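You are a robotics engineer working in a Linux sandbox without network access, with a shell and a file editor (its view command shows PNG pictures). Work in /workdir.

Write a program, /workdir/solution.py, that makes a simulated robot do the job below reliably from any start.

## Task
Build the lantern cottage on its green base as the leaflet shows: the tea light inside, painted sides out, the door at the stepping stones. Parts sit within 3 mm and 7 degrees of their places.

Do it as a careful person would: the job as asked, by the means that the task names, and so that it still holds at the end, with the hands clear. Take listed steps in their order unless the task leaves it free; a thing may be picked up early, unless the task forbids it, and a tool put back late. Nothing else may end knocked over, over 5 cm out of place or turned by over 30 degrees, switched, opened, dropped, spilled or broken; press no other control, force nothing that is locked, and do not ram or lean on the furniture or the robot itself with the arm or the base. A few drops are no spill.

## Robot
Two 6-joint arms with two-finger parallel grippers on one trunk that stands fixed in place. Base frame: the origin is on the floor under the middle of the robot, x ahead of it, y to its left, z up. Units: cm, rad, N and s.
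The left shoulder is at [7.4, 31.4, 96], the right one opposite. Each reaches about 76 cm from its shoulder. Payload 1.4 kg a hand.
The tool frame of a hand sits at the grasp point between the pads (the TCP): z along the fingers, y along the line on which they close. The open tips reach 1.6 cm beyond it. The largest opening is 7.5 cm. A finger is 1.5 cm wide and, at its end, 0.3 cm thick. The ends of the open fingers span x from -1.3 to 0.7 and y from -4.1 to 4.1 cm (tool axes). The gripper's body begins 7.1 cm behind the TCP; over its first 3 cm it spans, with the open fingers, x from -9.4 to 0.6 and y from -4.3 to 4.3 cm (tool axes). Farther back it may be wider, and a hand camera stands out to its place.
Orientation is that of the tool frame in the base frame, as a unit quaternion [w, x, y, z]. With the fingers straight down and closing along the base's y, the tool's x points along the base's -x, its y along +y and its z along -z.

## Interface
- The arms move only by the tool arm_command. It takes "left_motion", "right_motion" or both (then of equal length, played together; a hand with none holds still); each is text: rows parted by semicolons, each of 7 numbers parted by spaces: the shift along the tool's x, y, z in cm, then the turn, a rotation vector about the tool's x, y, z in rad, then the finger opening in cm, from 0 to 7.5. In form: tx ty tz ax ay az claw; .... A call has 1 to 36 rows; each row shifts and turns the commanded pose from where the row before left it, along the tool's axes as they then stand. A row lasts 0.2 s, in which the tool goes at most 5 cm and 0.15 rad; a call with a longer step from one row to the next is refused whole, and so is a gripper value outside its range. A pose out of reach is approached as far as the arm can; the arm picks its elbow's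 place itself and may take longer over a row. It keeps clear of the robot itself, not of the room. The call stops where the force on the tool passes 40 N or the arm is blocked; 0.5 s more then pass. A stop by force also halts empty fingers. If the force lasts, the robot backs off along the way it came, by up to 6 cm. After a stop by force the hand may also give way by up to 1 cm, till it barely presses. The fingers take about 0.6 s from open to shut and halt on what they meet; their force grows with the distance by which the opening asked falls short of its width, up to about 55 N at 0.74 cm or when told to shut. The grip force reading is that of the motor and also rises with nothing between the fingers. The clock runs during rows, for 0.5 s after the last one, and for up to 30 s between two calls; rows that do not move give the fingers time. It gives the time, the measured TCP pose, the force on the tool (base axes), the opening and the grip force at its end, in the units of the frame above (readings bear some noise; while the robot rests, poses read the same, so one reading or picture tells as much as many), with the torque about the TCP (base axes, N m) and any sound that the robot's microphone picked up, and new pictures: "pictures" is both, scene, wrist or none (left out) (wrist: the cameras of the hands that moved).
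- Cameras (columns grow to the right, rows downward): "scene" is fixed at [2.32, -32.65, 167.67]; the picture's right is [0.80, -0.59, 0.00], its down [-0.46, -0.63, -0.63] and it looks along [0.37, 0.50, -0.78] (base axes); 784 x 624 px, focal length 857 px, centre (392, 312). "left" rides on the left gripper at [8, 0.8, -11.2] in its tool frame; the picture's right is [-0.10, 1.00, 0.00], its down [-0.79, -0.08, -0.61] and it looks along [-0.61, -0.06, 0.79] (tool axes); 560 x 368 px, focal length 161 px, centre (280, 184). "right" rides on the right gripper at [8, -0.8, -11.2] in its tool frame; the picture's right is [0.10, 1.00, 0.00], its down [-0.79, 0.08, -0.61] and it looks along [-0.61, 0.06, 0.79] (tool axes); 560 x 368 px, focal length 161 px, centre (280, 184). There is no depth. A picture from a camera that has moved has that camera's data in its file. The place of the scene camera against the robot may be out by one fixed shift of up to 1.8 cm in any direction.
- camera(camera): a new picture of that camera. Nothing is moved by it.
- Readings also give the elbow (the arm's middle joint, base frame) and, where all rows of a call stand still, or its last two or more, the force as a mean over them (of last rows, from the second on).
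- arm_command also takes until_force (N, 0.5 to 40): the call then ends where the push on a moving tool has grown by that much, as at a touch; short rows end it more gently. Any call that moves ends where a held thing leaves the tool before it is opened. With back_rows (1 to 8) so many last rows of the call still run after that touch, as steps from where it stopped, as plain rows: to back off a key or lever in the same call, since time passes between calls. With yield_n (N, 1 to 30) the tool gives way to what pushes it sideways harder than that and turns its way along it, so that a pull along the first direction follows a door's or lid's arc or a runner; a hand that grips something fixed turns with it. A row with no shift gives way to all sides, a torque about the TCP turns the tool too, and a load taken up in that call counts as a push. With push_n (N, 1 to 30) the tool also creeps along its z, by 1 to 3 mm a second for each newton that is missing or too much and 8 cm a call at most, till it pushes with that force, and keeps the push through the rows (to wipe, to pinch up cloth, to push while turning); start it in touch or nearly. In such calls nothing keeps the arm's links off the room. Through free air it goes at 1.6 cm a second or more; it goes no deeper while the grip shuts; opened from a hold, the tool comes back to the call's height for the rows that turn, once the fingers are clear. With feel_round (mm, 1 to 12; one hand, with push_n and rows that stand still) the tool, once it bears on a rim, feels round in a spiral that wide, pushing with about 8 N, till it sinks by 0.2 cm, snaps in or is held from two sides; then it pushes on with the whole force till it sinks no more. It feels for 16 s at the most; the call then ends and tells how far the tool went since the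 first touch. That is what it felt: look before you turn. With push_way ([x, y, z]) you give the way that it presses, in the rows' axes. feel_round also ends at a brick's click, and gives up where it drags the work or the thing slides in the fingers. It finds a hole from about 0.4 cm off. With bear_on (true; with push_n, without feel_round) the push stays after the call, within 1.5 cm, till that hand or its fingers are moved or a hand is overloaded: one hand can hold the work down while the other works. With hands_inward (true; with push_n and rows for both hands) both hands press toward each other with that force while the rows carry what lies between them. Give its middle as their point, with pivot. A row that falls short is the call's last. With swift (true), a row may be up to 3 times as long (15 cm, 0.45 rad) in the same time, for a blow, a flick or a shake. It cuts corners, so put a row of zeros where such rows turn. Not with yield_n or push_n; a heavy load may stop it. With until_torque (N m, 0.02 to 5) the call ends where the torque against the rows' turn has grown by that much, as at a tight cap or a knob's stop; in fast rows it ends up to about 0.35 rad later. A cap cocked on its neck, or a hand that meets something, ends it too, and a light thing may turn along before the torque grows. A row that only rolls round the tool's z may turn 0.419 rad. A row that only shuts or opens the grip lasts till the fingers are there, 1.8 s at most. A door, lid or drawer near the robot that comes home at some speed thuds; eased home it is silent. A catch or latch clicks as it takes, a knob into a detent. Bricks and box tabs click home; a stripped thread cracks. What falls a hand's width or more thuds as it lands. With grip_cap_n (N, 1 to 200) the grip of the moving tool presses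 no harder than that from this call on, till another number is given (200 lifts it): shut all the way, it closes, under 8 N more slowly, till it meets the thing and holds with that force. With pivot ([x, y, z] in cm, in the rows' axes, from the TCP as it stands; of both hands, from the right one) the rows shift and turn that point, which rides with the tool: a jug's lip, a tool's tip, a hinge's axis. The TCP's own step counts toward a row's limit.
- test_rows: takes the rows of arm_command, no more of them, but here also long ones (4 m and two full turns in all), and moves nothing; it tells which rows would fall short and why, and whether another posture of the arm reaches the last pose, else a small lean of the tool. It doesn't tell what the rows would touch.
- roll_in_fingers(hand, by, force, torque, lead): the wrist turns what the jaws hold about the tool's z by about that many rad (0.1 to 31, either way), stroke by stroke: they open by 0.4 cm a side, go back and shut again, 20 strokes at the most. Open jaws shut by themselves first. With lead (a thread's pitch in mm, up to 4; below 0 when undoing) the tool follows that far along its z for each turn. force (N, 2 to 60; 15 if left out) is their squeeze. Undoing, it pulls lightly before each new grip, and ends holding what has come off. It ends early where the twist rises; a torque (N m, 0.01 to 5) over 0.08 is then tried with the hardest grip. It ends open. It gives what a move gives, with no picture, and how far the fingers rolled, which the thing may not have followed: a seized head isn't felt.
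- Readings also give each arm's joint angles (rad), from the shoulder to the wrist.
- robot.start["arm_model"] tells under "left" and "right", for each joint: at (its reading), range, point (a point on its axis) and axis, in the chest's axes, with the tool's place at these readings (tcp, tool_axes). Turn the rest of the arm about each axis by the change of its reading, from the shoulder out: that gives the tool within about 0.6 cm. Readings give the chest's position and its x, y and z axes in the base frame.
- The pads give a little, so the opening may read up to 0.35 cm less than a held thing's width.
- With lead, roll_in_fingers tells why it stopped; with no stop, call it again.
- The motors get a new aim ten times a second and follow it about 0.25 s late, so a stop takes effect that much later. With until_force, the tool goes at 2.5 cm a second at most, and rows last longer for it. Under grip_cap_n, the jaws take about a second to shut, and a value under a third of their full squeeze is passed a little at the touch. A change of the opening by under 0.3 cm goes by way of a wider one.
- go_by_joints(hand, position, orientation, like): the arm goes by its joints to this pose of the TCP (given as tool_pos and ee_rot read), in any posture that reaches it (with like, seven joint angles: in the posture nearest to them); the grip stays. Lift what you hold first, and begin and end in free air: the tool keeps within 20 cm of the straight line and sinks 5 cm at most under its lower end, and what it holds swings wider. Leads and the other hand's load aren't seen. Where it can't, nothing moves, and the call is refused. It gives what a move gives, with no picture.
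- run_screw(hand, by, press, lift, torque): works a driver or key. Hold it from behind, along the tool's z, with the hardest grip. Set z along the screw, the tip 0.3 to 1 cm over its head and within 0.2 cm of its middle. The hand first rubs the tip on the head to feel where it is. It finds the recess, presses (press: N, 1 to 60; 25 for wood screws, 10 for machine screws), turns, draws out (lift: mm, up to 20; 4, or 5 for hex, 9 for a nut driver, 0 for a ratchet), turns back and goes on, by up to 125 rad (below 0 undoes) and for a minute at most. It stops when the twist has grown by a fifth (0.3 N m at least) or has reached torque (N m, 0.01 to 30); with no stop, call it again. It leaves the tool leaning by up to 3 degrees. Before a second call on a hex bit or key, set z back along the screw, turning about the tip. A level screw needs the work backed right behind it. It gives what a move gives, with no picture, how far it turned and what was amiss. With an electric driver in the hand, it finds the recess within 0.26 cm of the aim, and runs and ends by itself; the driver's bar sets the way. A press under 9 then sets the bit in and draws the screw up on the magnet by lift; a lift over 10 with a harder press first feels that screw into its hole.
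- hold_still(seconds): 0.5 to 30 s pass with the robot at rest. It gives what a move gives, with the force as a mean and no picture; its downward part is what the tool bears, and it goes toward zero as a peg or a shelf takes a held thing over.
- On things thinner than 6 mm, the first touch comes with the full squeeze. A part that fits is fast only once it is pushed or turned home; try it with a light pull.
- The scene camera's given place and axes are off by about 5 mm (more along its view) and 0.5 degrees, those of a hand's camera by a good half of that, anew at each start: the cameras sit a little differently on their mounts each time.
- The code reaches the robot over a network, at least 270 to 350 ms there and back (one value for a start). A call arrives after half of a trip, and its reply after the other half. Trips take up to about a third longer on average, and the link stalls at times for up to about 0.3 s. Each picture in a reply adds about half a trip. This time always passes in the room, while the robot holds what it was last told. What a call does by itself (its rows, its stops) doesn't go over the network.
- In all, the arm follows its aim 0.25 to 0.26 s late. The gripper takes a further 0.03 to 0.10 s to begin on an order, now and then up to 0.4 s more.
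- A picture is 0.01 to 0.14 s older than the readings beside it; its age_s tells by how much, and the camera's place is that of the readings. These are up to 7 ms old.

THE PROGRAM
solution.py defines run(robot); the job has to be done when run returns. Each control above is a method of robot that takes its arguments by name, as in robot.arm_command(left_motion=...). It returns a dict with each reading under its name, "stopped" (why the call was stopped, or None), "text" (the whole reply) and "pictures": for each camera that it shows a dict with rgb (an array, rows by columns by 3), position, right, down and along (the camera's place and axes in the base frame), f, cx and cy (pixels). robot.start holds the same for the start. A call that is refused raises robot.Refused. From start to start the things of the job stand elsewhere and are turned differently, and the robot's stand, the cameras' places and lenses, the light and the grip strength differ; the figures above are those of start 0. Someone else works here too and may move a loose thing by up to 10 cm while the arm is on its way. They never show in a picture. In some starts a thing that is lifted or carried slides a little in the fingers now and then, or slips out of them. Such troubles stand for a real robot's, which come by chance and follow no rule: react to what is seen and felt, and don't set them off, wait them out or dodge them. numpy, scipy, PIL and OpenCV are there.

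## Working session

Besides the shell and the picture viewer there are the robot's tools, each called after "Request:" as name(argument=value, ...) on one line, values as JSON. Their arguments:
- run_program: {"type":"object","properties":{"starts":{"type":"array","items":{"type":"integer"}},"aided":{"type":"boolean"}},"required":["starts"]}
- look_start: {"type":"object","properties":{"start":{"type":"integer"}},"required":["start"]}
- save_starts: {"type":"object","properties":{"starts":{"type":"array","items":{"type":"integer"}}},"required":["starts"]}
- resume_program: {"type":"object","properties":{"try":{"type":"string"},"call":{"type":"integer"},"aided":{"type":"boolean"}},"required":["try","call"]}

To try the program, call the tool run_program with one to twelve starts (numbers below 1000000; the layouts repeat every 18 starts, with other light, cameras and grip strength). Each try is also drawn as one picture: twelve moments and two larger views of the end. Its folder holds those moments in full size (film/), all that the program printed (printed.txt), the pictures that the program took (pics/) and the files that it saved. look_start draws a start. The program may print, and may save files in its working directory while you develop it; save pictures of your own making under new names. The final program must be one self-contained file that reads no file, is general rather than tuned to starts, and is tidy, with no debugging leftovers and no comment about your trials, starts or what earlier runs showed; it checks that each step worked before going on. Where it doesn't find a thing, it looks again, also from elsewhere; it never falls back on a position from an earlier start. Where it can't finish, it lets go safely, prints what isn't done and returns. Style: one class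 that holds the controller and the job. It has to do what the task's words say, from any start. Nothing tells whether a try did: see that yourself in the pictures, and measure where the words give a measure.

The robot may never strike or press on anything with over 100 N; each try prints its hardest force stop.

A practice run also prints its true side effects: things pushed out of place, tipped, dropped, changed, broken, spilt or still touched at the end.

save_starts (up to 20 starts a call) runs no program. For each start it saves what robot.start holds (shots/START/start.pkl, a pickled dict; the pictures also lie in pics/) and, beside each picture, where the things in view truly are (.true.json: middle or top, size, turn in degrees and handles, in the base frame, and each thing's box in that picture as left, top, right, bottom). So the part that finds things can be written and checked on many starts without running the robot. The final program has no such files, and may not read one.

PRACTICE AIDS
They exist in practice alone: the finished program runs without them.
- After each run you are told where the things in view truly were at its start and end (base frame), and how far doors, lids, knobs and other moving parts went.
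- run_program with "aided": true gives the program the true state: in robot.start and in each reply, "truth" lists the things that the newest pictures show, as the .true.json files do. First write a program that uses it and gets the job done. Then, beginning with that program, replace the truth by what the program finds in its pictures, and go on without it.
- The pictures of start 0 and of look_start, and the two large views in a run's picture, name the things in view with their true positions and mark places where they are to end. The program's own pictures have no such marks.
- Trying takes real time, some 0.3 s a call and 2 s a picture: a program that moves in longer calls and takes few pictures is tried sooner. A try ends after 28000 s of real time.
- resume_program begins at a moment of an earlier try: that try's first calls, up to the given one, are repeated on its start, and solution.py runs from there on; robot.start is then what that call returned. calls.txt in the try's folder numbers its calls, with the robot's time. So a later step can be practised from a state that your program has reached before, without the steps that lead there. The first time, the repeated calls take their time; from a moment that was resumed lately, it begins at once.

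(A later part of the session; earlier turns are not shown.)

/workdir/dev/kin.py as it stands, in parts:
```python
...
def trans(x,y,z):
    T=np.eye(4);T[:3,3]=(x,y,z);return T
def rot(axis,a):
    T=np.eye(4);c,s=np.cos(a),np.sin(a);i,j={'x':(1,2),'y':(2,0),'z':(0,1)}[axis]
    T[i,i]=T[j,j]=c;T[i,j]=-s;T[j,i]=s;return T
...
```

```bash
cd /workdir; ls runs/003_start4 runs/003_start4/pics | head -30; grep -v '^\[{' runs/003_start4/printed.txt | cut -c1-200 | head -150; head -5 runs/003_start4/calls.txt
```

```text
runs/003_start4:
calls.txt
film
film.png
log.pkl
pics
printed.txt
solution.py

runs/003_start4/pics:
000_left.json
000_left.png
000_right.json
000_right.png
000_scene.json
000_scene.png
094_left.json
094_left.png
095_left.json
095_left.png
097_left.json
097_left.png
098_left.json
098_left.png
099_left.json
099_left.png
101_left.json
101_left.png
103_left.json
103_left.png
dict_keys(['stopped', 'text', 'time_s', 'left_tool_pos', 'left_ee_rot', 'left_wrist_force', 'left_moment', 'left_gripper_width', 'left_grasp_force', 'left_joint angles', 'left_elbow', 'right_tool_pos'
still t 1.1 pos [25.83 46.97 95.79] err [0.01 0.01 0.  ] dq mrad [ 0.  1. -1.  0. -0. -0.] F [0.4, 0.0, -0.3] 
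still t 2.4 pos [25.83 46.97 95.79] err [0.01 0.01 0.  ] dq mrad [ 0.  1. -1.  0. -0. -0.] F [0.2, 0.0, 0.0] 
still t 3.6 pos [25.83 46.97 95.79] err [0.01 0.01 0.  ] dq mrad [ 0.  1. -1.  0. -0. -0.] F [-0.5, 0.1, 0.5] 
time_s: 3.6
left_tool_pos: [25.83, 46.97, 95.79]
left_ee_rot: [-0.001, 0.0, 1.0, 0.009]
left_wrist_force: [-0.5, 0.1, 0.5]
left_mean force: [0.02, -0.13, -0.18]
left_moment: [-0.03, -0.02, 0.01]
left_gripper_width: 7.51
left_grasp_force: 0.0
left_joint angles: [-0.602, 0.086, 0.0, 1.824, 1.223, 1.587, -0.602]
left_elbow: [9.51, 32.4, 122.28]
right_tool_pos: [26.51, -45.77, 95.71]
right_ee_rot: [-0.003, 0.001, 1.0, -0.005]
right_wrist_force: [-0.3, 0.2, 0.4]
right_mean force: [-0.07, 0.06, 0.1]
right_moment: [-0.02, 0.0, 0.02]
right_gripper_width: 7.51
right_grasp_force: 0.0
right_joint angles: [-0.559, 0.089, 0.0, 1.824, 1.229, 1.581, -0.557]
right_elbow: [9.7, -32.29, 122.31]
left joints allow a turn about the tool's z of: [1.396, -2.793]
chest position: [0.01, -0.01, 96.0]
chest axes: [[1.0, 0.0, 0.0], [0.0, 1.0, 0.0], [0.0, 0.0, 1.0]]
go t 7.9 pos [41.81 10.06 92.11] err [-0.19  0.06  0.11] dq mrad [ 1. -7.  6.  2. -6. -1.] F [1.7, -0.2, 0.0] 
still t 9.1 pos [41.82 10.08 92.11] err [-0.18  0.08  0.11] dq mrad [ 3. -8.  8.  1. -8. -2.] F [-0.6, 0.4, -0.7] 
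still t 10.3 pos [41.83 10.08 92.11] err [-0.17  0.08  0.11] dq mrad [ 3. -7.  7.  1. -8. -2.] F [-0.9, 0.3, -0.2] 
ax0 1 t 11.4 pos [42.13 10.05 92.18] err [-0.07  0.05  0.18] dq mrad [ 3. -5.  1.  3. -7. -0.] F [-3.2, 2.2, -0.9] 
ax0 1 t 12.4 pos [42.31  9.92 92.16] err [-0.09 -0.08  0.16] dq mrad [ 1. -4.  0.  2. -8.  2.] F [-1.3, 0.2, 0.3] 
ax0 1 t 13.5 pos [42.44  9.88 92.2 ] err [-0.16 -0.12  0.2 ] dq mrad [-2. -7.  3.  1. -5.  4.] F [-0.8, 0.9, -0.2] 
ax0 1 t 14.6 pos [42.69  9.91 92.16] err [-0.11 -0.09  0.16] dq mrad [-1. -6.  3.  1. -5.  3.] F [-3.9, 2.0, -0.7] 
ax0 1 t 15.7 pos [42.87  9.85 92.18] err [-0.13 -0.15  0.18] dq mrad [-2. -5.  1.  2. -5.  5.] F [-3.2, 2.0, -1.0] 
ax0 1 t 16.8 pos [43.05  9.88 92.17] err [-0.15 -0.12  0.17] dq mrad [-2. -7.  4.  0. -5.  4.] F [-3.9, 1.7, -0.6] 
ax0 -1 t 17.8 pos [42.98  9.9  92.13] err [-0.02 -0.1   0.13] dq mrad [ 0.  0. -5.  4. -6.  4.] F [1.6, 0.0, -0.4] 
ax0 -1 t 18.9 pos [42.68 10.03 91.75] err [-0.12  0.03 -0.25] dq mrad [ 2.  7. -1.  5. -6.  1.] F [1.5, -0.6, 0.4] 
ax0 -1 t 19.9 pos [42.47 10.05 91.82] err [-0.13  0.05 -0.18] dq mrad [ 2.  4.  1.  4. -5. -1.] F [1.4, -1.6, 0.0] 
ax0 -1 t 20.9 pos [42.33 10.04 91.81] err [-0.07  0.04 -0.19] dq mrad [ 2.  7. -3.  5. -5. -1.] F [2.7, -0.7, 0.2] 
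ax0 -1 t 22.0 pos [42.15 10.   91.84] err [-0.05 -0.   -0.16] dq mrad [ 1.  8. -6.  7. -5. -1.] F [1.5, -0.3, 0.2] 
ax0 -1 t 23.1 pos [41.94  9.96 91.85] err [-0.06 -0.04 -0.15] dq mrad [ 1.  8. -6.  6. -7. -0.] F [1.3, -0.3, 0.7] 
ax0 -1 t 24.1 pos [41.73  9.96 91.84] err [-0.07 -0.04 -0.16] dq mrad [ 1. 10. -9. 10. -6.  0.] F [1.6, -0.3, 0.3] 
ax0 -1 t 25.2 pos [41.57  9.96 91.83] err [-0.03 -0.04 -0.17] dq mrad [ 2. 11. -9.  9. -8. -1.] F [1.0, -0.1, 1.1] 
ax0 -1 t 26.2 pos [41.33  9.97 91.83] err [-0.07 -0.03 -0.17] dq mrad [ 2.  9. -7.  8. -8. -1.] F [4.4, -2.2, 0.1] 
ax0 -1 t 27.2 pos [41.12  9.98 91.83] err [-0.08 -0.02 -0.17] dq mrad [ 2.  8. -6.  7. -8. -1.] F [1.1, -0.7, 0.3] 
ax0 -1 t 28.3 pos [40.99 10.04 91.74] err [-0.01  0.04 -0.26] dq mrad [ 4. 10. -5.  4. -8. -3.] F [1.0, -0.3, 0.3] 
ax0 -1 t 29.4 pos [40.73  9.96 91.78] err [-0.07 -0.04 -0.22] dq mrad [ 2.  9. -5.  6. -8.  1.] F [2.4, -1.8, 0.4] 
ax0 1 t 30.4 pos [40.86  9.98 91.96] err [-0.14 -0.02 -0.04] dq mrad [ 1.  1.  0.  4. -8.  2.] F [-1.0, 0.3, 0.0] 
ax0 1 t 31.4 pos [41.1  10.01 92.11] err [-0.1   0.01  0.11] dq mrad [ 2. -4.  1.  3. -7.  2.] F [-1.6, 0.9, 0.3] 
ax0 1 t 32.5 pos [41.26  9.95 92.04] err [-0.14 -0.05  0.04] dq mrad [ 1. -4.  4.  0. -7.  4.] F [-3.3, 1.1, -0.7] 
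ax0 1 t 33.5 pos [41.39  9.8  92.08] err [-0.21 -0.2   0.08] dq mrad [-3. -6.  6. -2. -7.  8.] F [-1.2, 0.1, -0.4] 
ax0 1 t 34.6 pos [41.62  9.76 92.1 ] err [-0.18 -0.24  0.1 ] dq mrad [-5. -5.  4. -1. -5.  7.] F [-1.2, -0.2, -1.1] 
ax0 1 t 35.6 pos [41.77  9.89 92.07] err [-0.23 -0.11  0.07] dq mrad [-2. -8.  9. -2. -6.  5.] F [-0.9, 1.4, 0.1] 
ax1 1 t 36.7 pos [41.84 10.1  92.09] err [-0.16 -0.1   0.09] dq mrad [-2. -2.  0.  4. -5.  4.] F [-0.9, -0.1, -0.1] 
ax1 1 t 37.7 pos [41.91 10.2  92.15] err [-0.09 -0.2   0.15] dq mrad [-3.  0. -6.  7. -4.  6.] F [2.4, -2.1, 1.3] 
ax1 1 t 38.8 pos [41.93 10.43 91.98] err [-0.07 -0.17 -0.02] dq mrad [-3.  4. -5.  4. -3.  5.] F [0.5, -0.2, 0.7] 
ax1 1 t 39.8 pos [41.91 10.66 91.94] err [-0.09 -0.14 -0.06] dq mrad [-2.  7. -9.  9. -3.  7.] F [0.5, -1.5, -0.3] 
ax1 1 t 40.9 pos [41.86 10.88 91.87] err [-0.14 -0.12 -0.13] dq mrad [-2.  5. -3.  5. -3.  5.] F [4.2, -1.5, 0.7] 
ax1 1 t 41.9 pos [41.91 11.06 91.83] err [-0.09 -0.14 -0.17] dq mrad [-2. 10. -9.  9. -2.  7.] F [1.1, -0.6, -0.2] 
ax1 -1 t 43.0 pos [41.8  10.9  91.82] err [-0.2  -0.1  -0.18] dq mrad [-3.  6. -1.  6. -2.  4.] F [0.6, -0.3, 0.0] 
ax1 -1 t 44.0 pos [41.84 10.92 91.83] err [-0.16  0.12 -0.17] dq mrad [ 2.  3.  3.  5. -3. -1.] F [-1.1, 0.9, -0.5] 
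ax1 -1 t 45.0 pos [41.88 10.71 91.98] err [-0.12  0.11 -0.02] dq mrad [ 3. -4.  7. -0. -4. -0.] F [-2.2, 1.0, -0.9] 
ax1 -1 t 46.1 pos [41.95 10.5  92.1 ] err [-0.05  0.1   0.1 ] dq mrad [ 4. -4.  3.  2. -5. -1.] F [-0.8, 0.4, -0.2] 
ax1 -1 t 47.1 pos [41.93 10.29 92.14] err [-0.07  0.09  0.14] dq mrad [ 3. -5.  2.  3. -5. -1.] F [-1.5, 0.8, -0.7] 
ax1 -1 t 48.2 pos [41.94 10.04 92.22] err [-0.06  0.04  0.22] dq mrad [ 2. -6.  0.  4. -4.  0.] F [-1.2, 0.9, -1.3] 
ax1 -1 t 49.2 pos [41.89  9.86 92.23] err [-0.11  0.06  0.23] dq mrad [ 3. -7.  2.  4. -7. -0.] F [-2.2, 2.0, -0.4] 
ax1 -1 t 50.3 pos [41.93  9.67 92.14] err [-0.07  0.07  0.14] dq mrad [ 3. -6.  3.  1. -7. -1.] F [-1.0, 1.0, 0.9] 
ax1 -1 t 51.3 pos [41.92  9.38 92.2 ] err [-0.08 -0.02  0.2 ] dq mrad [ 1. -4. -1.  4. -6.  1.] F [-1.9, 1.0, -1.9] 
ax1 -1 t 52.4 pos [41.87  9.19 92.23] err [-0.13 -0.01  0.23] dq mrad [ 2. -7.  3.  3. -8.  1.] F [1.3, -0.7, 0.8] 
ax1 -1 t 53.4 pos [41.85  9.06 92.24] err [-0.15  0.06  0.24] dq mrad [  3. -10.   6.   2.  -8.  -0.] F [-0.8, 0.7, 0.1] 
ax1 -1 t 54.4 pos [41.92  8.82 92.14] err [-0.08  0.02  0.14] dq mrad [ 3. -6.  4. -0. -8. -0.] F [-1.4, 0.7, -0.3] 
ax1 1 t 55.5 pos [41.97  8.89 92.12] err [-0.03 -0.11  0.12] dq mrad [ 1. -1. -3.  2. -8.  2.] F [1.0, -1.0, 0.3] 
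ax1 1 t 56.5 pos [41.94  8.99 92.09] err [-0.06 -0.21  0.09] dq mrad [-2.  3. -8.  6. -7.  5.] F [1.0, 0.6, 0.8] 
ax1 1 t 57.6 pos [41.94  9.11 92.03] err [-0.06 -0.29  0.03] dq mrad [ -4.   7. -13.   9.  -6.   8.] F [1.4, -0.1, 1.2] 
ax1 1 t 58.6 pos [41.95  9.32 91.89] err [-0.05 -0.28 -0.11] dq mrad [ -3.  10. -11.   7.  -7.   6.] F [0.2, -0.4, -0.5] 
ax1 1 t 59.7 pos [41.89  9.63 91.76] err [-0.11 -0.17 -0.24] dq mrad [-2.  9. -4.  4. -6.  7.] F [1.1, -0.6, -0.8] 
ax1 1 t 60.7 pos [41.88  9.88 91.83] err [-0.12 -0.12 -0.17] dq mrad [-2.  8. -5.  7. -4.  6.] F [-0.2, -0.3, 0.0] 
ax2 1 t 61.8 pos [41.81  9.87 91.85] err [-0.19 -0.13 -0.35] dq mrad [-2.  8.  2.  2. -5.  5.] F [1.6, 0.3, -0.7] 
ax2 1 t 62.8 pos [41.8   9.92 92.  ] err [-0.2  -0.08 -0.4 ] dq mrad [-1.  7.  6. -1. -5.  4.] F [-0.5, 0.0, -0.7] 
ax2 1 t 63.9 pos [41.85  9.92 92.26] err [-0.15 -0.08 -0.34] dq mrad [-1.  6.  4. -1. -4.  6.] F [1.0, -0.2, -1.1] 
ax2 1 t 64.9 pos [41.8   9.94 92.43] err [-0.2  -0.06 -0.37] dq mrad [-1.  8.  3.  2. -6.  4.] F [0.3, 0.0, -0.4] 
ax2 1 t 66.0 pos [41.86  9.9  92.75] err [-0.14 -0.1  -0.25] dq mrad [-1.  6.  1.  2. -6.  6.] F [-0.9, 0.4, -0.7] 
ax2 1 t 67.0 pos [41.8   9.91 92.93] err [-0.2  -0.09 -0.27] dq mrad [-2.  4.  4.  1. -4.  5.] F [-0.5, -1.2, 1.0] 
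ax2 -1 t 68.0 pos [41.81  9.78 92.9 ] err [-0.19 -0.22 -0.1 ] dq mrad [-4.  4. -3.  5. -5.  5.] F [1.3, -1.2, 1.2] 
ax2 -1 t 69.1 pos [41.93  9.91 92.77] err [-0.07 -0.09 -0.03] dq mrad [-0.  6. -8.  9. -5.  5.] F [-1.7, 1.2, -1.0] 
ax2 -1 t 70.1 pos [41.92  9.84 92.66] err [-0.08 -0.16  0.06] dq mrad [-1.  4. -8.  8. -6.  4.] F [0.6, -0.2, 0.2] 
ax2 -1 t 71.2 pos [41.85  9.91 92.37] err [-0.15 -0.09 -0.03] dq mrad [-1.  3. -3.  7. -5.  4.] F [1.6, -0.7, 0.4] 
ax2 -1 t 72.2 pos [41.93  9.87 92.27] err [-0.07 -0.13  0.07] dq mrad [-1.  3. -8.  8. -6.  5.] F [0.0, -0.5, 0.3] 
ax2 -1 t 73.3 pos [41.98  9.86 92.14] err [-0.02 -0.14  0.14] dq mrad [ -1.   3. -11.  10.  -5.   5.] F [-0.7, -0.7, 0.1] 
ax2 -1 t 74.3 pos [41.94  9.89 91.86] err [-0.06 -0.11  0.06] dq mrad [-1.  2. -5.  5. -5.  3.] F [0.2, -0.1, 0.8] 
ax2 -1 t 75.4 pos [41.93  9.85 91.7 ] err [-0.07 -0.15  0.1 ] dq mrad [-2.  0. -4.  4. -4.  4.] F [2.6, -0.7, 1.1] 
ax2 -1 t 76.5 pos [41.96  9.86 91.52] err [-0.04 -0.14  0.12] dq mrad [-1.  1. -6.  6. -4.  4.] F [3.3, -0.9, 1.6] 
ax2 -1 t 77.5 pos [41.93  9.8  91.4 ] err [-0.07 -0.2   0.2 ] dq mrad [-3.  1. -9.  9. -4.  5.] F [2.2, -0.1, 0.9] 
ax2 -1 t 78.5 pos [41.98  9.81 91.23] err [-0.02 -0.19  0.23] dq mrad [ -2.   2. -12.  11.  -4.   5.] F [0.2, -0.1, -0.1] 
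ax2 -1 t 79.6 pos [41.91  9.83 91.01] err [-0.09 -0.17  0.21] dq mrad [-3. -1. -7.  8. -4.  5.] F [0.9, 0.0, 0.6] 
ax2 1 t 80.6 pos [41.89  9.84 91.03] err [-0.11 -0.16  0.03] dq mrad [-3. -1.  0.  1. -4.  5.] F [-0.6, -0.9, -0.6] 
ax2 1 t 81.7 pos [41.8   9.94 91.05] err [-0.2  -0.06 -0.15] dq mrad [-1.  1.  4.  1. -5.  4.] F [-0.6, 1.1, -0.2] 
ax2 1 t 82.7 pos [41.84  9.91 91.2 ] err [-0.16 -0.09 -0.2 ] dq mrad [-2.  2.  6. -2. -4.  4.] F [1.0, -0.1, -0.6] 
ax2 1 t 83.8 pos [41.86  9.94 91.38] err [-0.14 -0.06 -0.22] dq mrad [-1.  2.  6. -3. -4.  3.] F [-1.2, -0.5, 0.1] 
ax2 1 t 84.8 pos [41.83  9.97 91.56] err [-0.17 -0.03 -0.24] dq mrad [-0.  2.  7. -2. -6.  3.] F [0.0, 0.3, -1.2] 
ax2 1 t 85.8 pos [41.75  9.96 91.68] err [-0.25 -0.04 -0.32] dq mrad [-1.  4.  7.  0. -5.  4.] F [-0.9, 0.5, -0.7] 
taken
dict_keys(['stopped', 'text', 'taken', 'truth', 'pictures'])
view t 88.0 pos [51.89  8.82 90.09] err [-0.11 -0.18  0.09] dq mrad [-2. -8. 11. -7. -4.  3.] F [-2.1, 1.2, -0.8] 
UNREACHABLE [-0.39  1.34  0.24  1.4   0.07  0.38] -2.208370952165552
view t 89.6 pos [54.35  9.58 83.86] err [ 0.34 -0.23  0.37] dq mrad [ -2. -40.  67. -48.   0.   3.] F [-1.6, -0.2, 1.0] 
UNREACHABLE [-0.47  1.39  0.24  1.51  0.   -0.57] -3.7387787187815675
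view t 92.4 pos [52.35  9.02 80.67] err [ 1.62 -0.66 -0.65] dq mrad [   2.  -56.  132. -150.    4.    4.] F [-6.5, 3.8, -0.8] 
UNREACHABLE [-0.53  1.31  0.24  1.68 -0.02 -1.39] -1.887189279428874
view t 94.9 pos [52.37  8.49 84.34] err [ 1.95 -0.43 -1.17] dq mrad [  14. -100.  243. -256.    5.  154.] F [3.1, -1.5, -0.7] 
view t 100.5 pos [49.14 12.1  88.99] err [-0.86  0.1  -1.01] dq mrad [  -0. -145.  308. -178.    7.  156.] F [5.0, -1.3, 0.2] 
view t 102.2 pos [47.44 12.43 82.77] err [-0.56  0.43 -1.23] dq mrad [   4.  -63.  162. -116.    9.  161.] F [2.7, 0.2, -1.0] 
view t 105.0 pos [43.75  8.52 90.96] err [-0.25 -0.48 -1.04] dq mrad [ -8. -33.  95. -71.  27. 177.] F [3.2, -1.4, 0.5] 
view t 107.3 pos [39.27 23.95 91.07] err [-2.73 -1.05 -0.93] dq mrad [ -29. -111.  193.  -95.   26.  194.] F [2.5, -1.5, 0.4] 
view t 108.9 pos [41.51 24.18 84.38] err [-2.49 -0.82 -0.62] dq mrad [ -22. -106.  191. -113.   28.  186.] F [2.1, -0.7, 1.2] 
view t 110.5 pos [45.03 24.73 88.97] err [-2.97 -0.27 -1.03] dq mrad [  -9. -131.  245. -130.   30.  175.] F [-2.1, 0.8, -0.5] 
view t 112.0 pos [49.91 25.5  90.47] err [-3.09  0.5  -0.53] dq mrad [  -4. -146.  255. -123.   61.  160.] F [0.5, -1.2, 0.6] 
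view t 115.8 pos [48.64 27.51 89.99] err [-3.36  0.51 -1.01] dq mrad [   6. -182.  331. -167.   20.  149.] F [2.4, -0.2, -0.3] 
view t 122.2 pos [48.98 25.62 90.25] err [-3.02  0.62 -0.75] dq mrad [  -3. -128.  243. -136.   20.  171.] F [-2.6, 0.1, -0.6] 
view t 126.0 pos [48.56 40.61 90.93] err [-5.44  0.61 -1.07] dq mrad [  31. -224.  392. -193.   56.  114.] F [0.0, 0.7, 0.1] 
view t 127.5 pos [50.15 42.9  86.38] err [-5.85  0.9  -0.62] dq mrad [  42. -232.  418. -214.   51.  110.] F [-3.3, -1.2, 0.0] 
view t 130.7 pos [48.24 42.65 89.32] err [-5.76  0.65 -0.68] dq mrad [  32. -231.  412. -201.   16.  138.] F [2.3, 0.4, 0.7] 
view t 136.6 pos [48.37 42.6  89.09] err [-5.63  0.6  -0.91] dq mrad [  54. -279.  506. -251.   14.  100.] F [0.0, 0.6, -1.9] 
view t 140.4 pos [34.91 38.54 92.87] err [-5.09 -1.46 -1.13] dq mrad [  21. -219.  346. -150.   -9.  147.] F [-0.1, 0.0, -0.3] 
view t 143.4 pos [ 39.79 -25.07  92.03] err [-0.21 -0.07  0.03] dq mrad [-3. -3.  5.  4.  5.  3.] F [0.2, 0.6, -0.2] 
view t 145.6 pos [ 51.74 -30.05  84.32] err [-0.26 -0.05  0.32] dq mrad [ -0. -15.  14.   0.  -2.   1.] F [-3.2, 0.2, -1.1] 
view t 148.4 pos [ 50.21 -31.09  82.27] err [ 0.21 -0.09  0.27] dq mrad [ -2.  -9.   4. -10.  -2.  -3.] F [-3.9, -0.5, -0.2] 
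view t 151.5 pos [ 55.9  -25.19  83.68] err [-0.1  -0.19 -0.32] dq mrad [-3.  7. -2.  4. -1.  7.] F [0.5, -0.2, -0.2] 
view t 152.9 pos [ 59.89 -24.2   82.12] err [-0.11 -0.2   0.12] dq mrad [-3. -4.  1.  6.  1.  5.] F [-3.0, -0.3, 0.7] 
view t 155.2 pos [ 48.01 -22.06  91.79] err [ 0.01 -0.06 -0.21] dq mrad [ 0.  3.  4. -5. -3.  4.] F [1.8, -0.1, 0.0] 
view t 157.0 pos [ 49.8  -13.13  92.14] err [-0.2  -0.13  0.14] dq mrad [ -2. -11.  12.  -1.   4.   7.] F [-2.5, -1.5, -1.3] 
UNREACHABLE [0.44 1.18 0.24 1.72 0.   0.61] -1.3946914074080325
view t 159.8 pos [ 49.3  -12.62  91.35] err [ 0.47 -0.07 -0.12] dq mrad [  -9. -140.  278. -192.  -25. -152.] F [1.1, 0.7, 0.4] 
view t 164.1 pos [46.86 -9.58 89.73] err [ 0.86  0.42 -0.27] dq mrad [   8.   22.  -23.   10.  -35. -168.] F [0.7, 0.6, 1.4] 
view t 165.9 pos [45.36 -7.52 88.07] err [1.36 0.48 0.07] dq mrad [   2.    3.   -8.  -27.  -43. -160.] F [1.2, 1.7, -0.3] 
view t 167.5 pos [42.94 -9.15 91.64] err [ 0.94  0.85 -0.36] dq mrad [  14.   -2.   17.  -52.  -55. -169.] F [2.3, 1.4, 1.0] 
5.0 0.1
3.0 0.0
1.18 0.1
0.0 42.1
1 1.1 s arm_command
2 2.4 s arm_command
3 3.6 s arm_command
4 7.9 s arm_command
5 9.1 s arm_command
```

View /workdir/runs/003_start4/film.png

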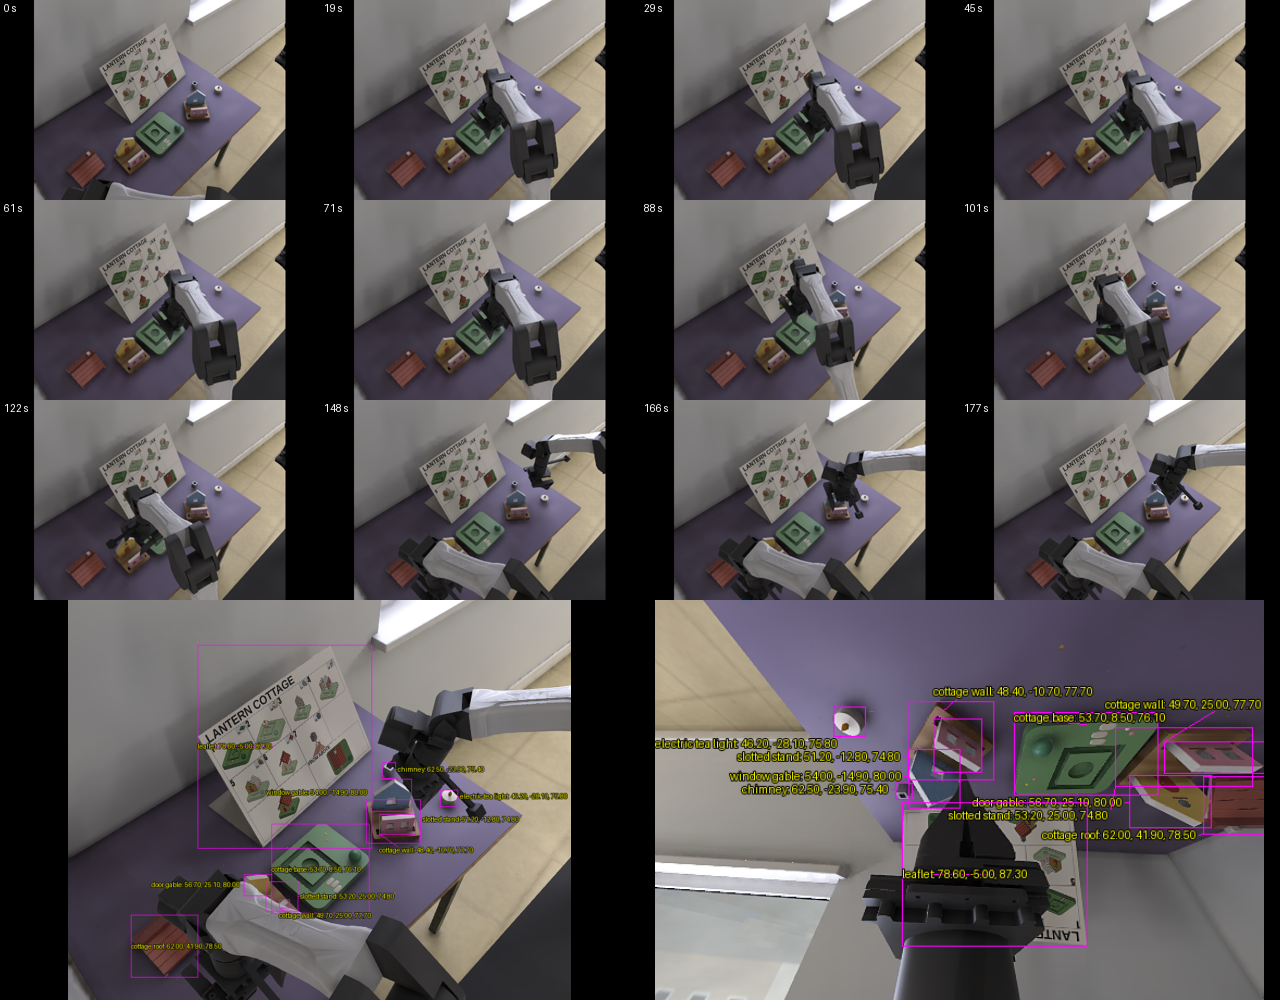

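```bash
cd /workdir; cat > tmp/v1.py <<'E'
import pickle,numpy as np,cv2
L=pickle.load(open('runs/003_start4/log.pkl','rb'))
P=[]
for i,(tag,h,cmd,r) in enumerate(L):
    if i and r.get('pictures'):
        for c,p in r['pictures'].items():
            if c!='scene':P.append((i,p['rgb']))
print(len(P))
for g in range(2):
    W=np.zeros((368*5,560*4,3),np.uint8)
    for k,(i,a) in enumerate(P[g*19:g*19+19]):
        a=a.copy();cv2.putText(a,str(i),(5,20),0,.7,(255,255,0),2)
        W[368*(k//4):368*(k//4+1),560*(k%4):560*(k%4+1)]=a
    cv2.imwrite(f'tmp/w{g}.png',W[:,:,::-1])
print(L[-1][3]['truth'])
for i in (96,97,98): print([l for l in L[i][3]['text'].split('\n') if not l.startswith(('left_','right_','chest'))],L[i][3]['stopped'])
print(L[97][3].keys())
E
python3 tmp/v1.py
```

```text
34
[{'name': 'cottage base', 'centre': [53.7, 8.5, 76.1], 'size': [17.6, 15.6, 4.3], 'yaw': -86.0, 'tilt': 0, 'foot_top_z': [74.0, 78.3]}, {'name': 'door gable', 'centre': [56.7, 25.1, 80.0], 'size': [8.8, 1.2, 10.6], 'yaw': -90.0, 'tilt': 0, 'foot_top_z': [74.7, 85.3]}, {'name': 'cottage wall', 'centre': [49.7, 25.0, 77.7], 'size': [7.5, 1.2, 6.1], 'yaw': -90.0, 'tilt': 0, 'foot_top_z': [74.7, 80.8]}, {'name': 'window gable', 'centre': [54.0, -14.9, 80.0], 'size': [8.8, 1.2, 10.6], 'yaw': -127.0, 'tilt': 0, 'foot_top_z': [74.7, 85.3]}, {'name': 'cottage wall', 'centre': [48.4, -10.7, 77.7], 'size': [7.5, 1.2, 6.1], 'yaw': -127.0, 'tilt': 0, 'foot_top_z': [74.7, 80.8]}, {'name': 'cottage roof', 'centre': [62.0, 41.9, 78.5], 'size': [10.8, 11.6, 8.9], 'yaw': -174.0, 'tilt': 0, 'foot_top_z': [74.0, 82.9]}, {'name': 'chimney', 'centre': [62.5, -23.9, 75.4], 'size': [2.3, 2.3, 2.8], 'yaw': 97.0, 'tilt': 0, 'foot_top_z': [74.0, 76.8]}, {'name': 'electric tea light', 'centre': [46.2, -28.1, 75.8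], 'size': [3.8, 3.8, 3.7], 'yaw': 39.0, 'tilt': 0, 'foot_top_z': [74.0, 77.7]}, {'name': 'slotted stand', 'centre': [51.2, -12.8, 74.8], 'size': [11.0, 11.0, 1.6], 'yaw': -127.0, 'tilt': 0, 'foot_top_z': [74.0, 75.6]}, {'name': 'slotted stand', 'centre': [53.2, 25.0, 74.8], 'size': [11.0, 11.0, 1.6], 'yaw': -90.0, 'tilt': 0, 'foot_top_z': [74.0, 75.6]}, {'name': 'leaflet', 'centre': [78.6, -5.0, 87.3], 'size': [42.0, 19.3, 26.5], 'yaw': -83.0, 'tilt': 0, 'foot_top_z': [74.0, 100.5]}]
['time_s: 136.6', "left joints allow a turn about the tool's z of: [3.491, -0.698]"] None
['time_s: 140.4', "left joints allow a turn about the tool's z of: [1.92, -2.269]"] None
['time_s: 143.4', "right joints allow a turn about the tool's z of: [1.92, -2.269]"] None
dict_keys(['stopped', 'text', 'time_s', 'left_tool_pos', 'left_ee_rot', 'left_wrist_force', 'left_moment', 'left_gripper_width', 'left_grasp_force', 'left_joint angles', 'left_elbow', 'right_tool_pos', 'right_ee_rot', 'right_wrist_force', 'right_moment', 'right_gripper_width', 'right_grasp_force', 'right_joint angles', 'right_elbow', "left joints allow a turn about the tool's z of", 'chest position', 'chest axes', 'truth', 'pictures'])
```

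View /workdir/tmp/w0.png

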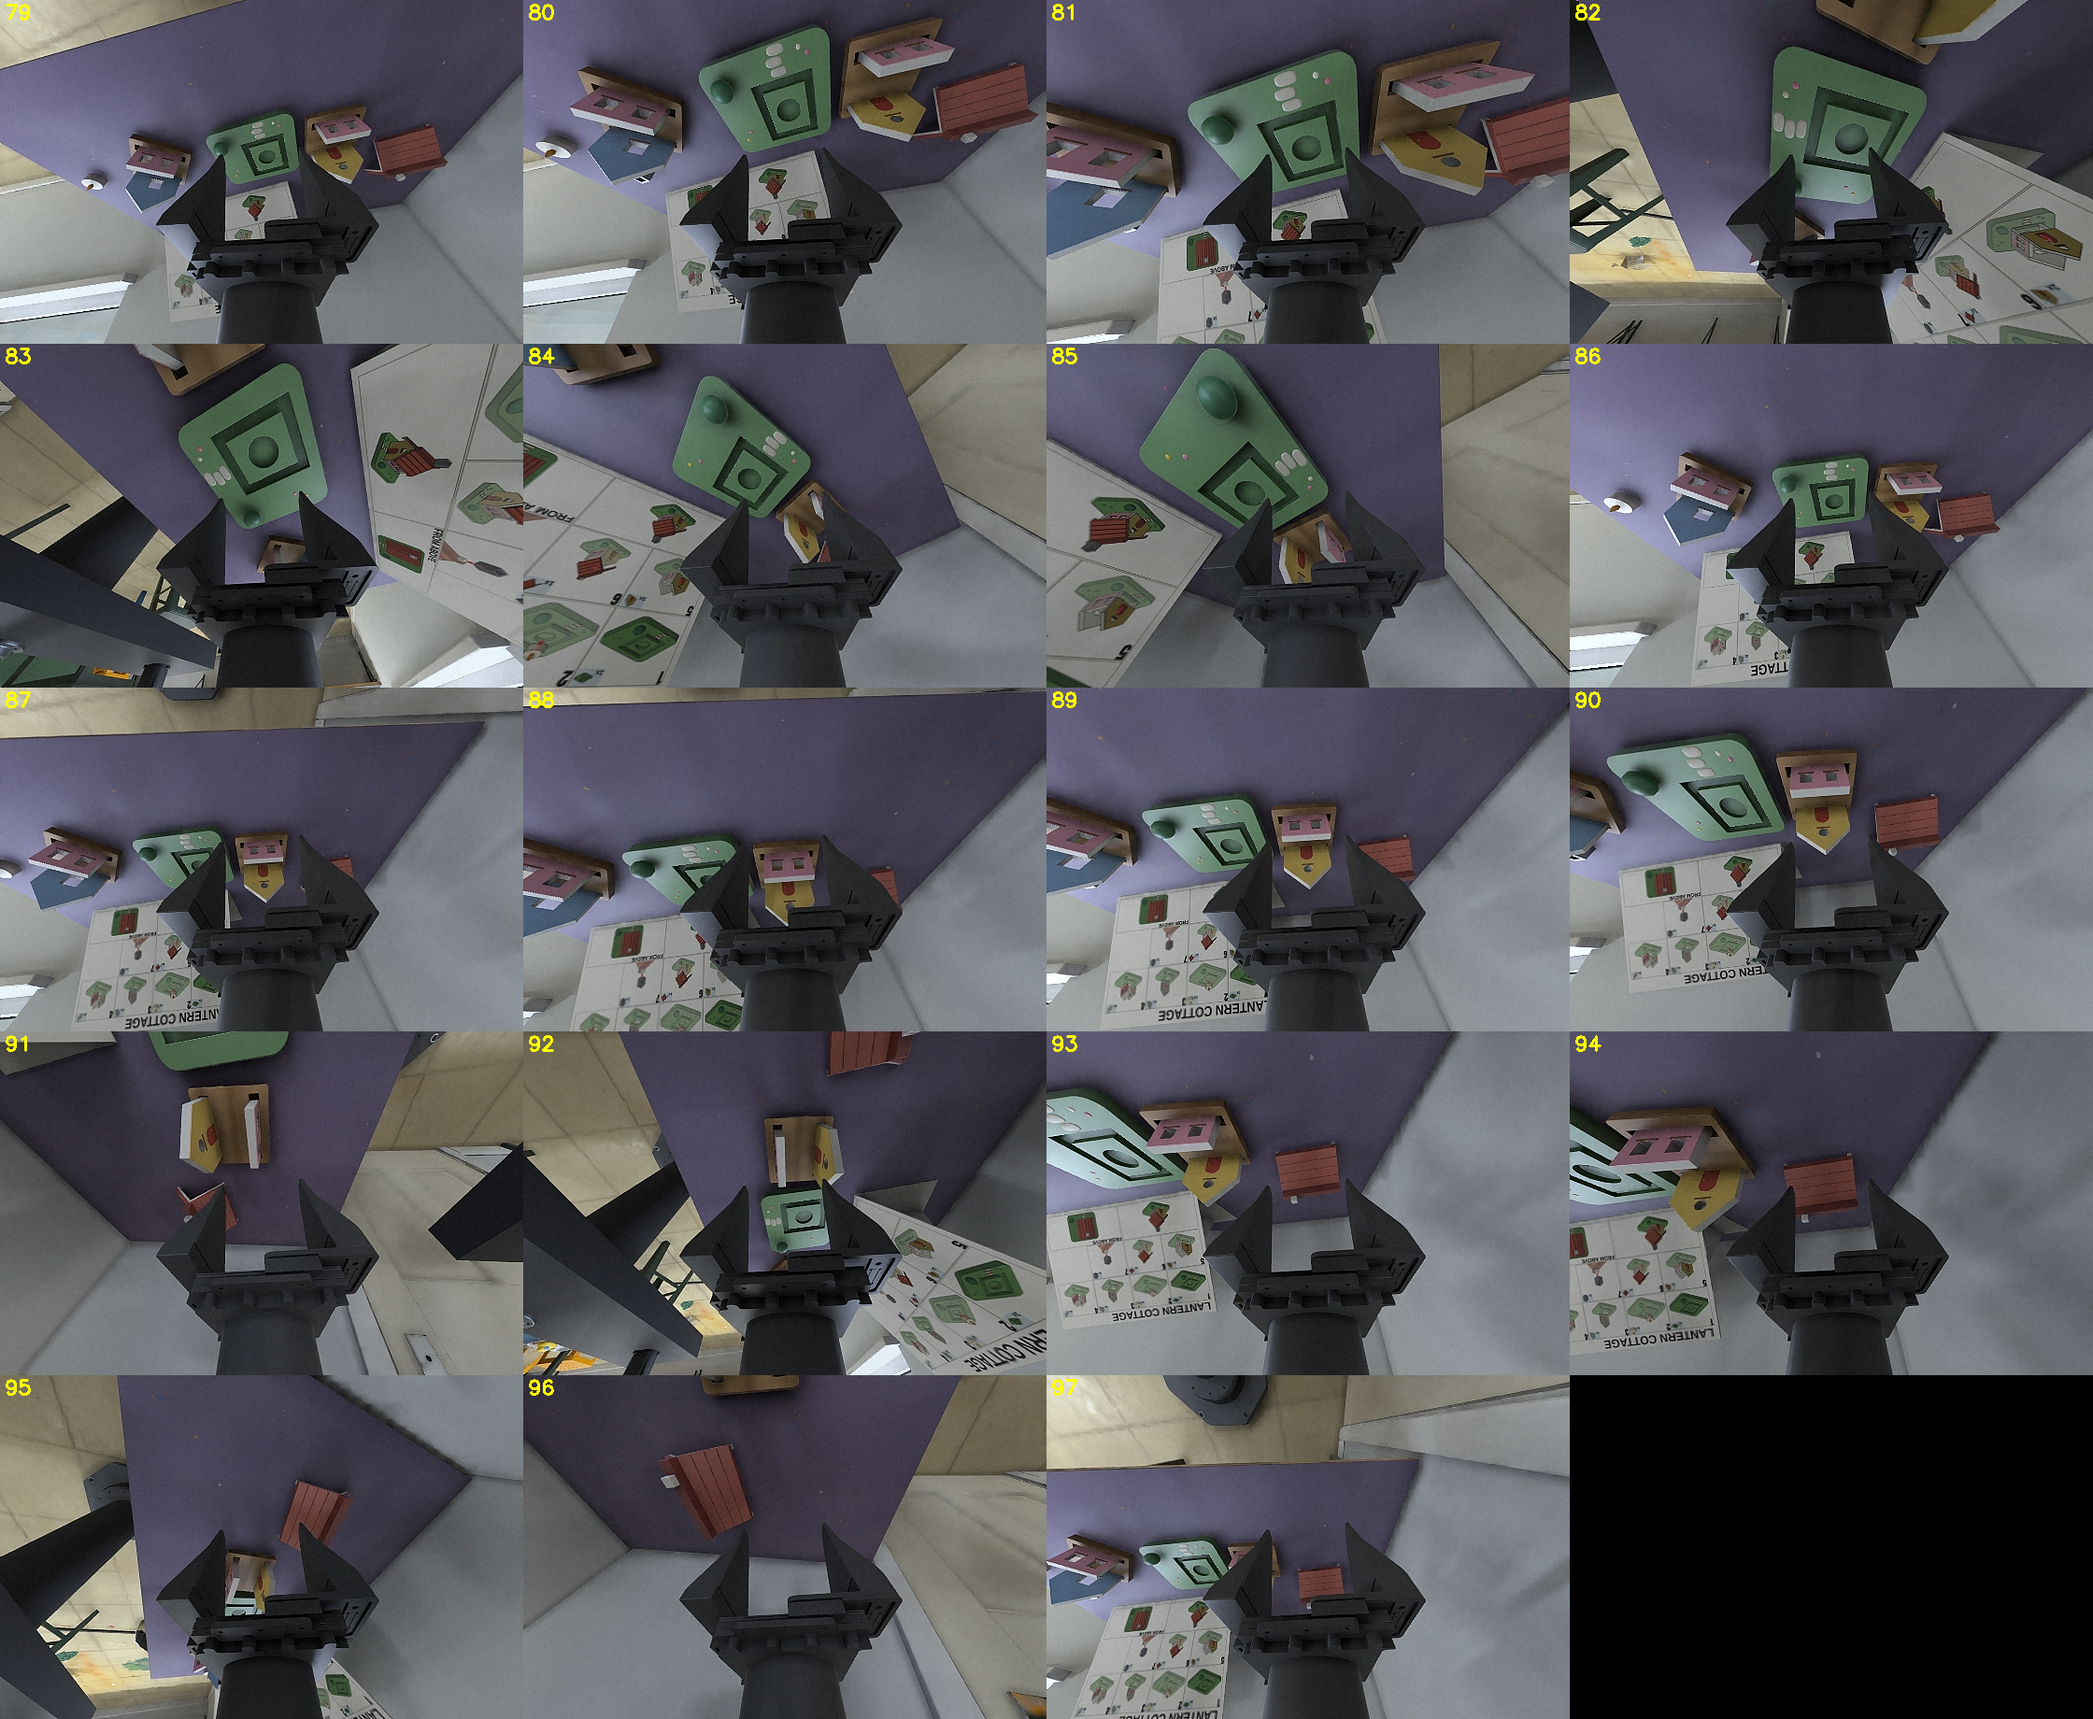

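View /workdir/tmp/w1.png

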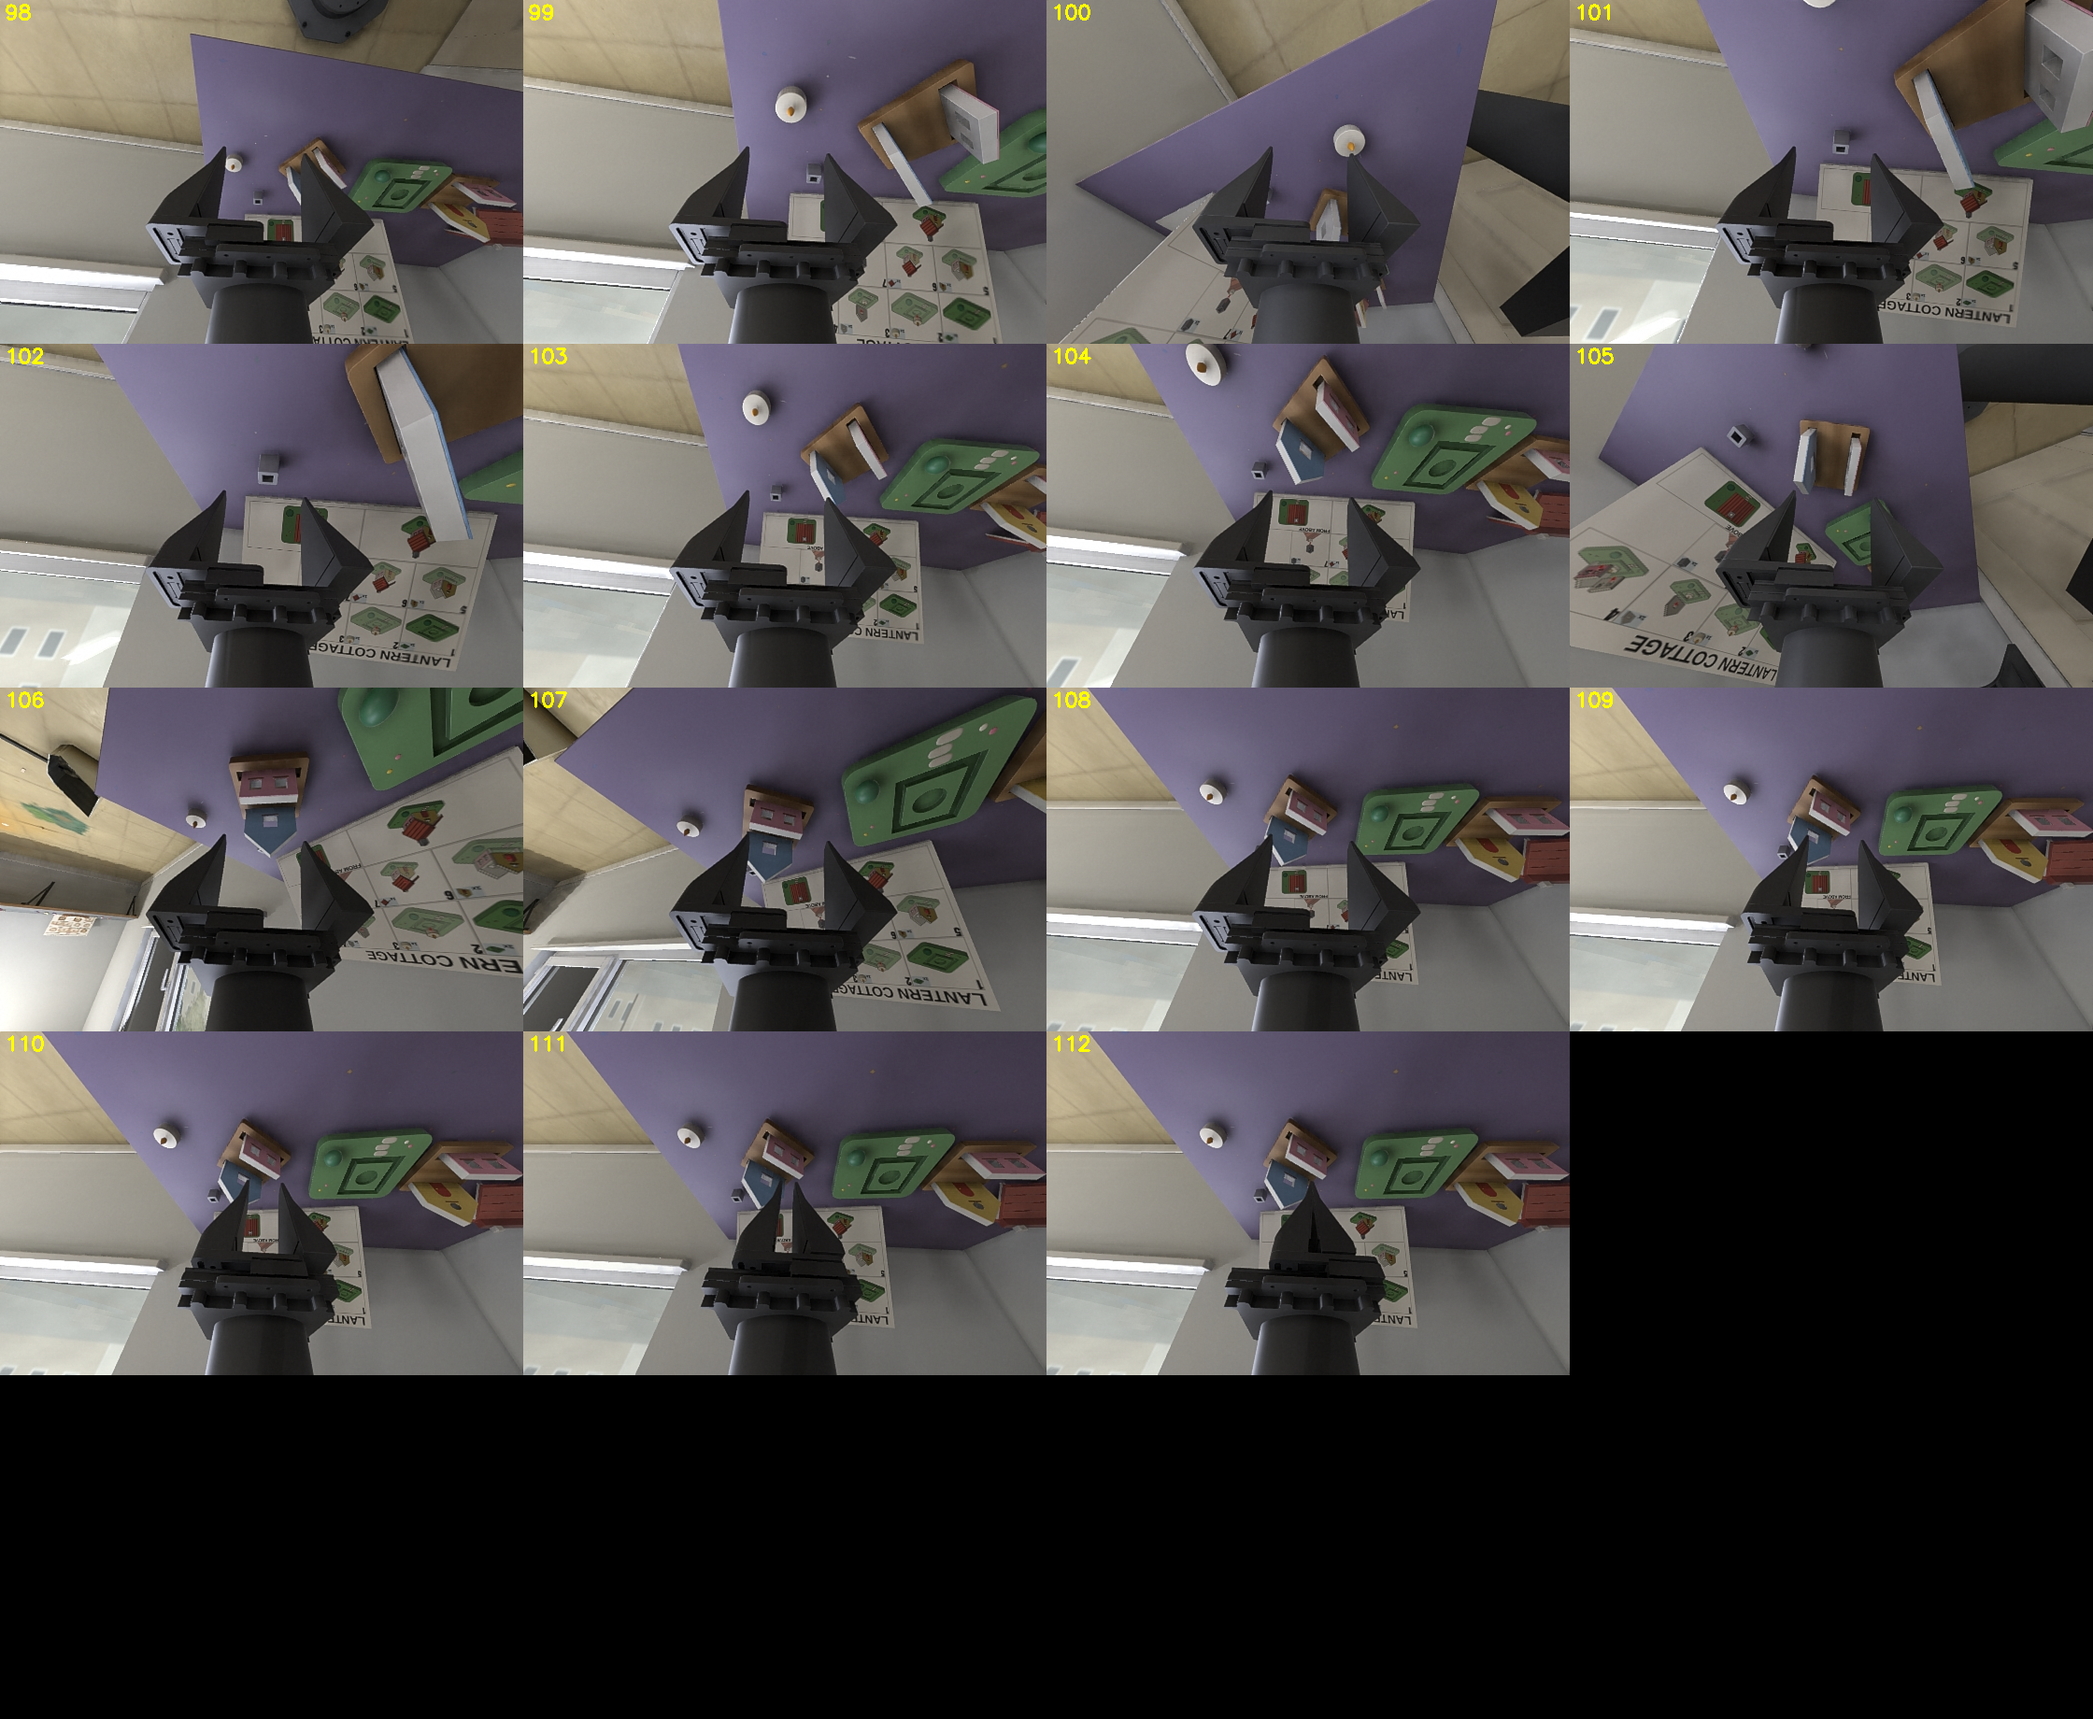

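```bash
cd /workdir; cat > dev/util.py <<'E'
import pickle,json,numpy as np,cv2
from kin import *
def shot(s): return pickle.load(open(f'/workdir/shots/{s}/start.pkl','rb'))
def truth(s):
    seen={}
    for c in ['scene','left','right']:
        for t in json.load(open(f'/workdir/shots/{s}/pics/000_{c}.true.json'))['things']:
            seen[(t['name'],tuple(t['centre']))]=t
    return list(seen.values())
def campose(p):
    T=np.eye(4);M=np.c_[p['right'],p['down'],p['along']];u,_,v=np.linalg.svd(M);T[:3,:3]=u@v;T[:3,3]=p['position'];return T
def proj(p,X,C=None):
    C=campose(p) if C is None else C
    Y=(np.asarray(X)-C[:3,3])@C[:3,:3]
    return Y[...,:2]/Y[...,2:]*p['f']+[p['cx']-.5,p['cy']-.5]
def rectify(p,T,u0,u1,v0,v1,ppc,C=None,grid=True):
    """plane = local xy of T"""
    u=np.arange(u0,u1,1/ppc);v=np.arange(v1,v0,-1/ppc);U,V=np.meshgrid(u,v)
    X=np.stack([U,V,0*U],-1)@T[:3,:3].T+T[:3,3];m=proj(p,X,C).astype(np.float32)
    a=cv2.remap(p['rgb'],m[...,0],m[...,1],cv2.INTER_CUBIC)
    if grid:
        for x in range(int(np.ceil(u0)),int(u1)+1):
            for y in range(int(np.ceil(v0)),int(v1)+1):
                cv2.circle(a,(int(round((x-u0)*ppc)),int(round((v1-y)*ppc))),3 if x==0 or y==0 else 2,(0,255,255) if x%5 and y%5 else (255,0,255),-1)
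    return a
E
cat > tmp/r1.py <<'E'
import sys;sys.path.insert(0,'dev')
from util import *
out=[]
for s in [12,0]:
    p=shot(s)['pictures']['scene'];t=[t for t in truth(s) if t['name']=='cottage base'][0]
    T=trans(*t['centre'][:2],76)@rot('z',np.radians(t['yaw']))
    out.append(rectify(p,T,-10.5,10.5,-10,10,40))
cv2.imwrite('tmp/a.png',np.hstack(out)[:,:,::-1])
L=pickle.load(open('runs/003_start4/log.pkl','rb'))
a=L[83][3]['pictures']['left']['rgb'][10:210,170:370];b=L[82][3]['pictures']['left']['rgb'][30:230,200:400]
cv2.imwrite('tmp/b.png',cv2.resize(np.hstack([a,b]),None,fx=4.2,fy=4.2,interpolation=cv2.INTER_CUBIC)[:,:,::-1])
E
python3 tmp/r1.py
```

```text
(no output)
```

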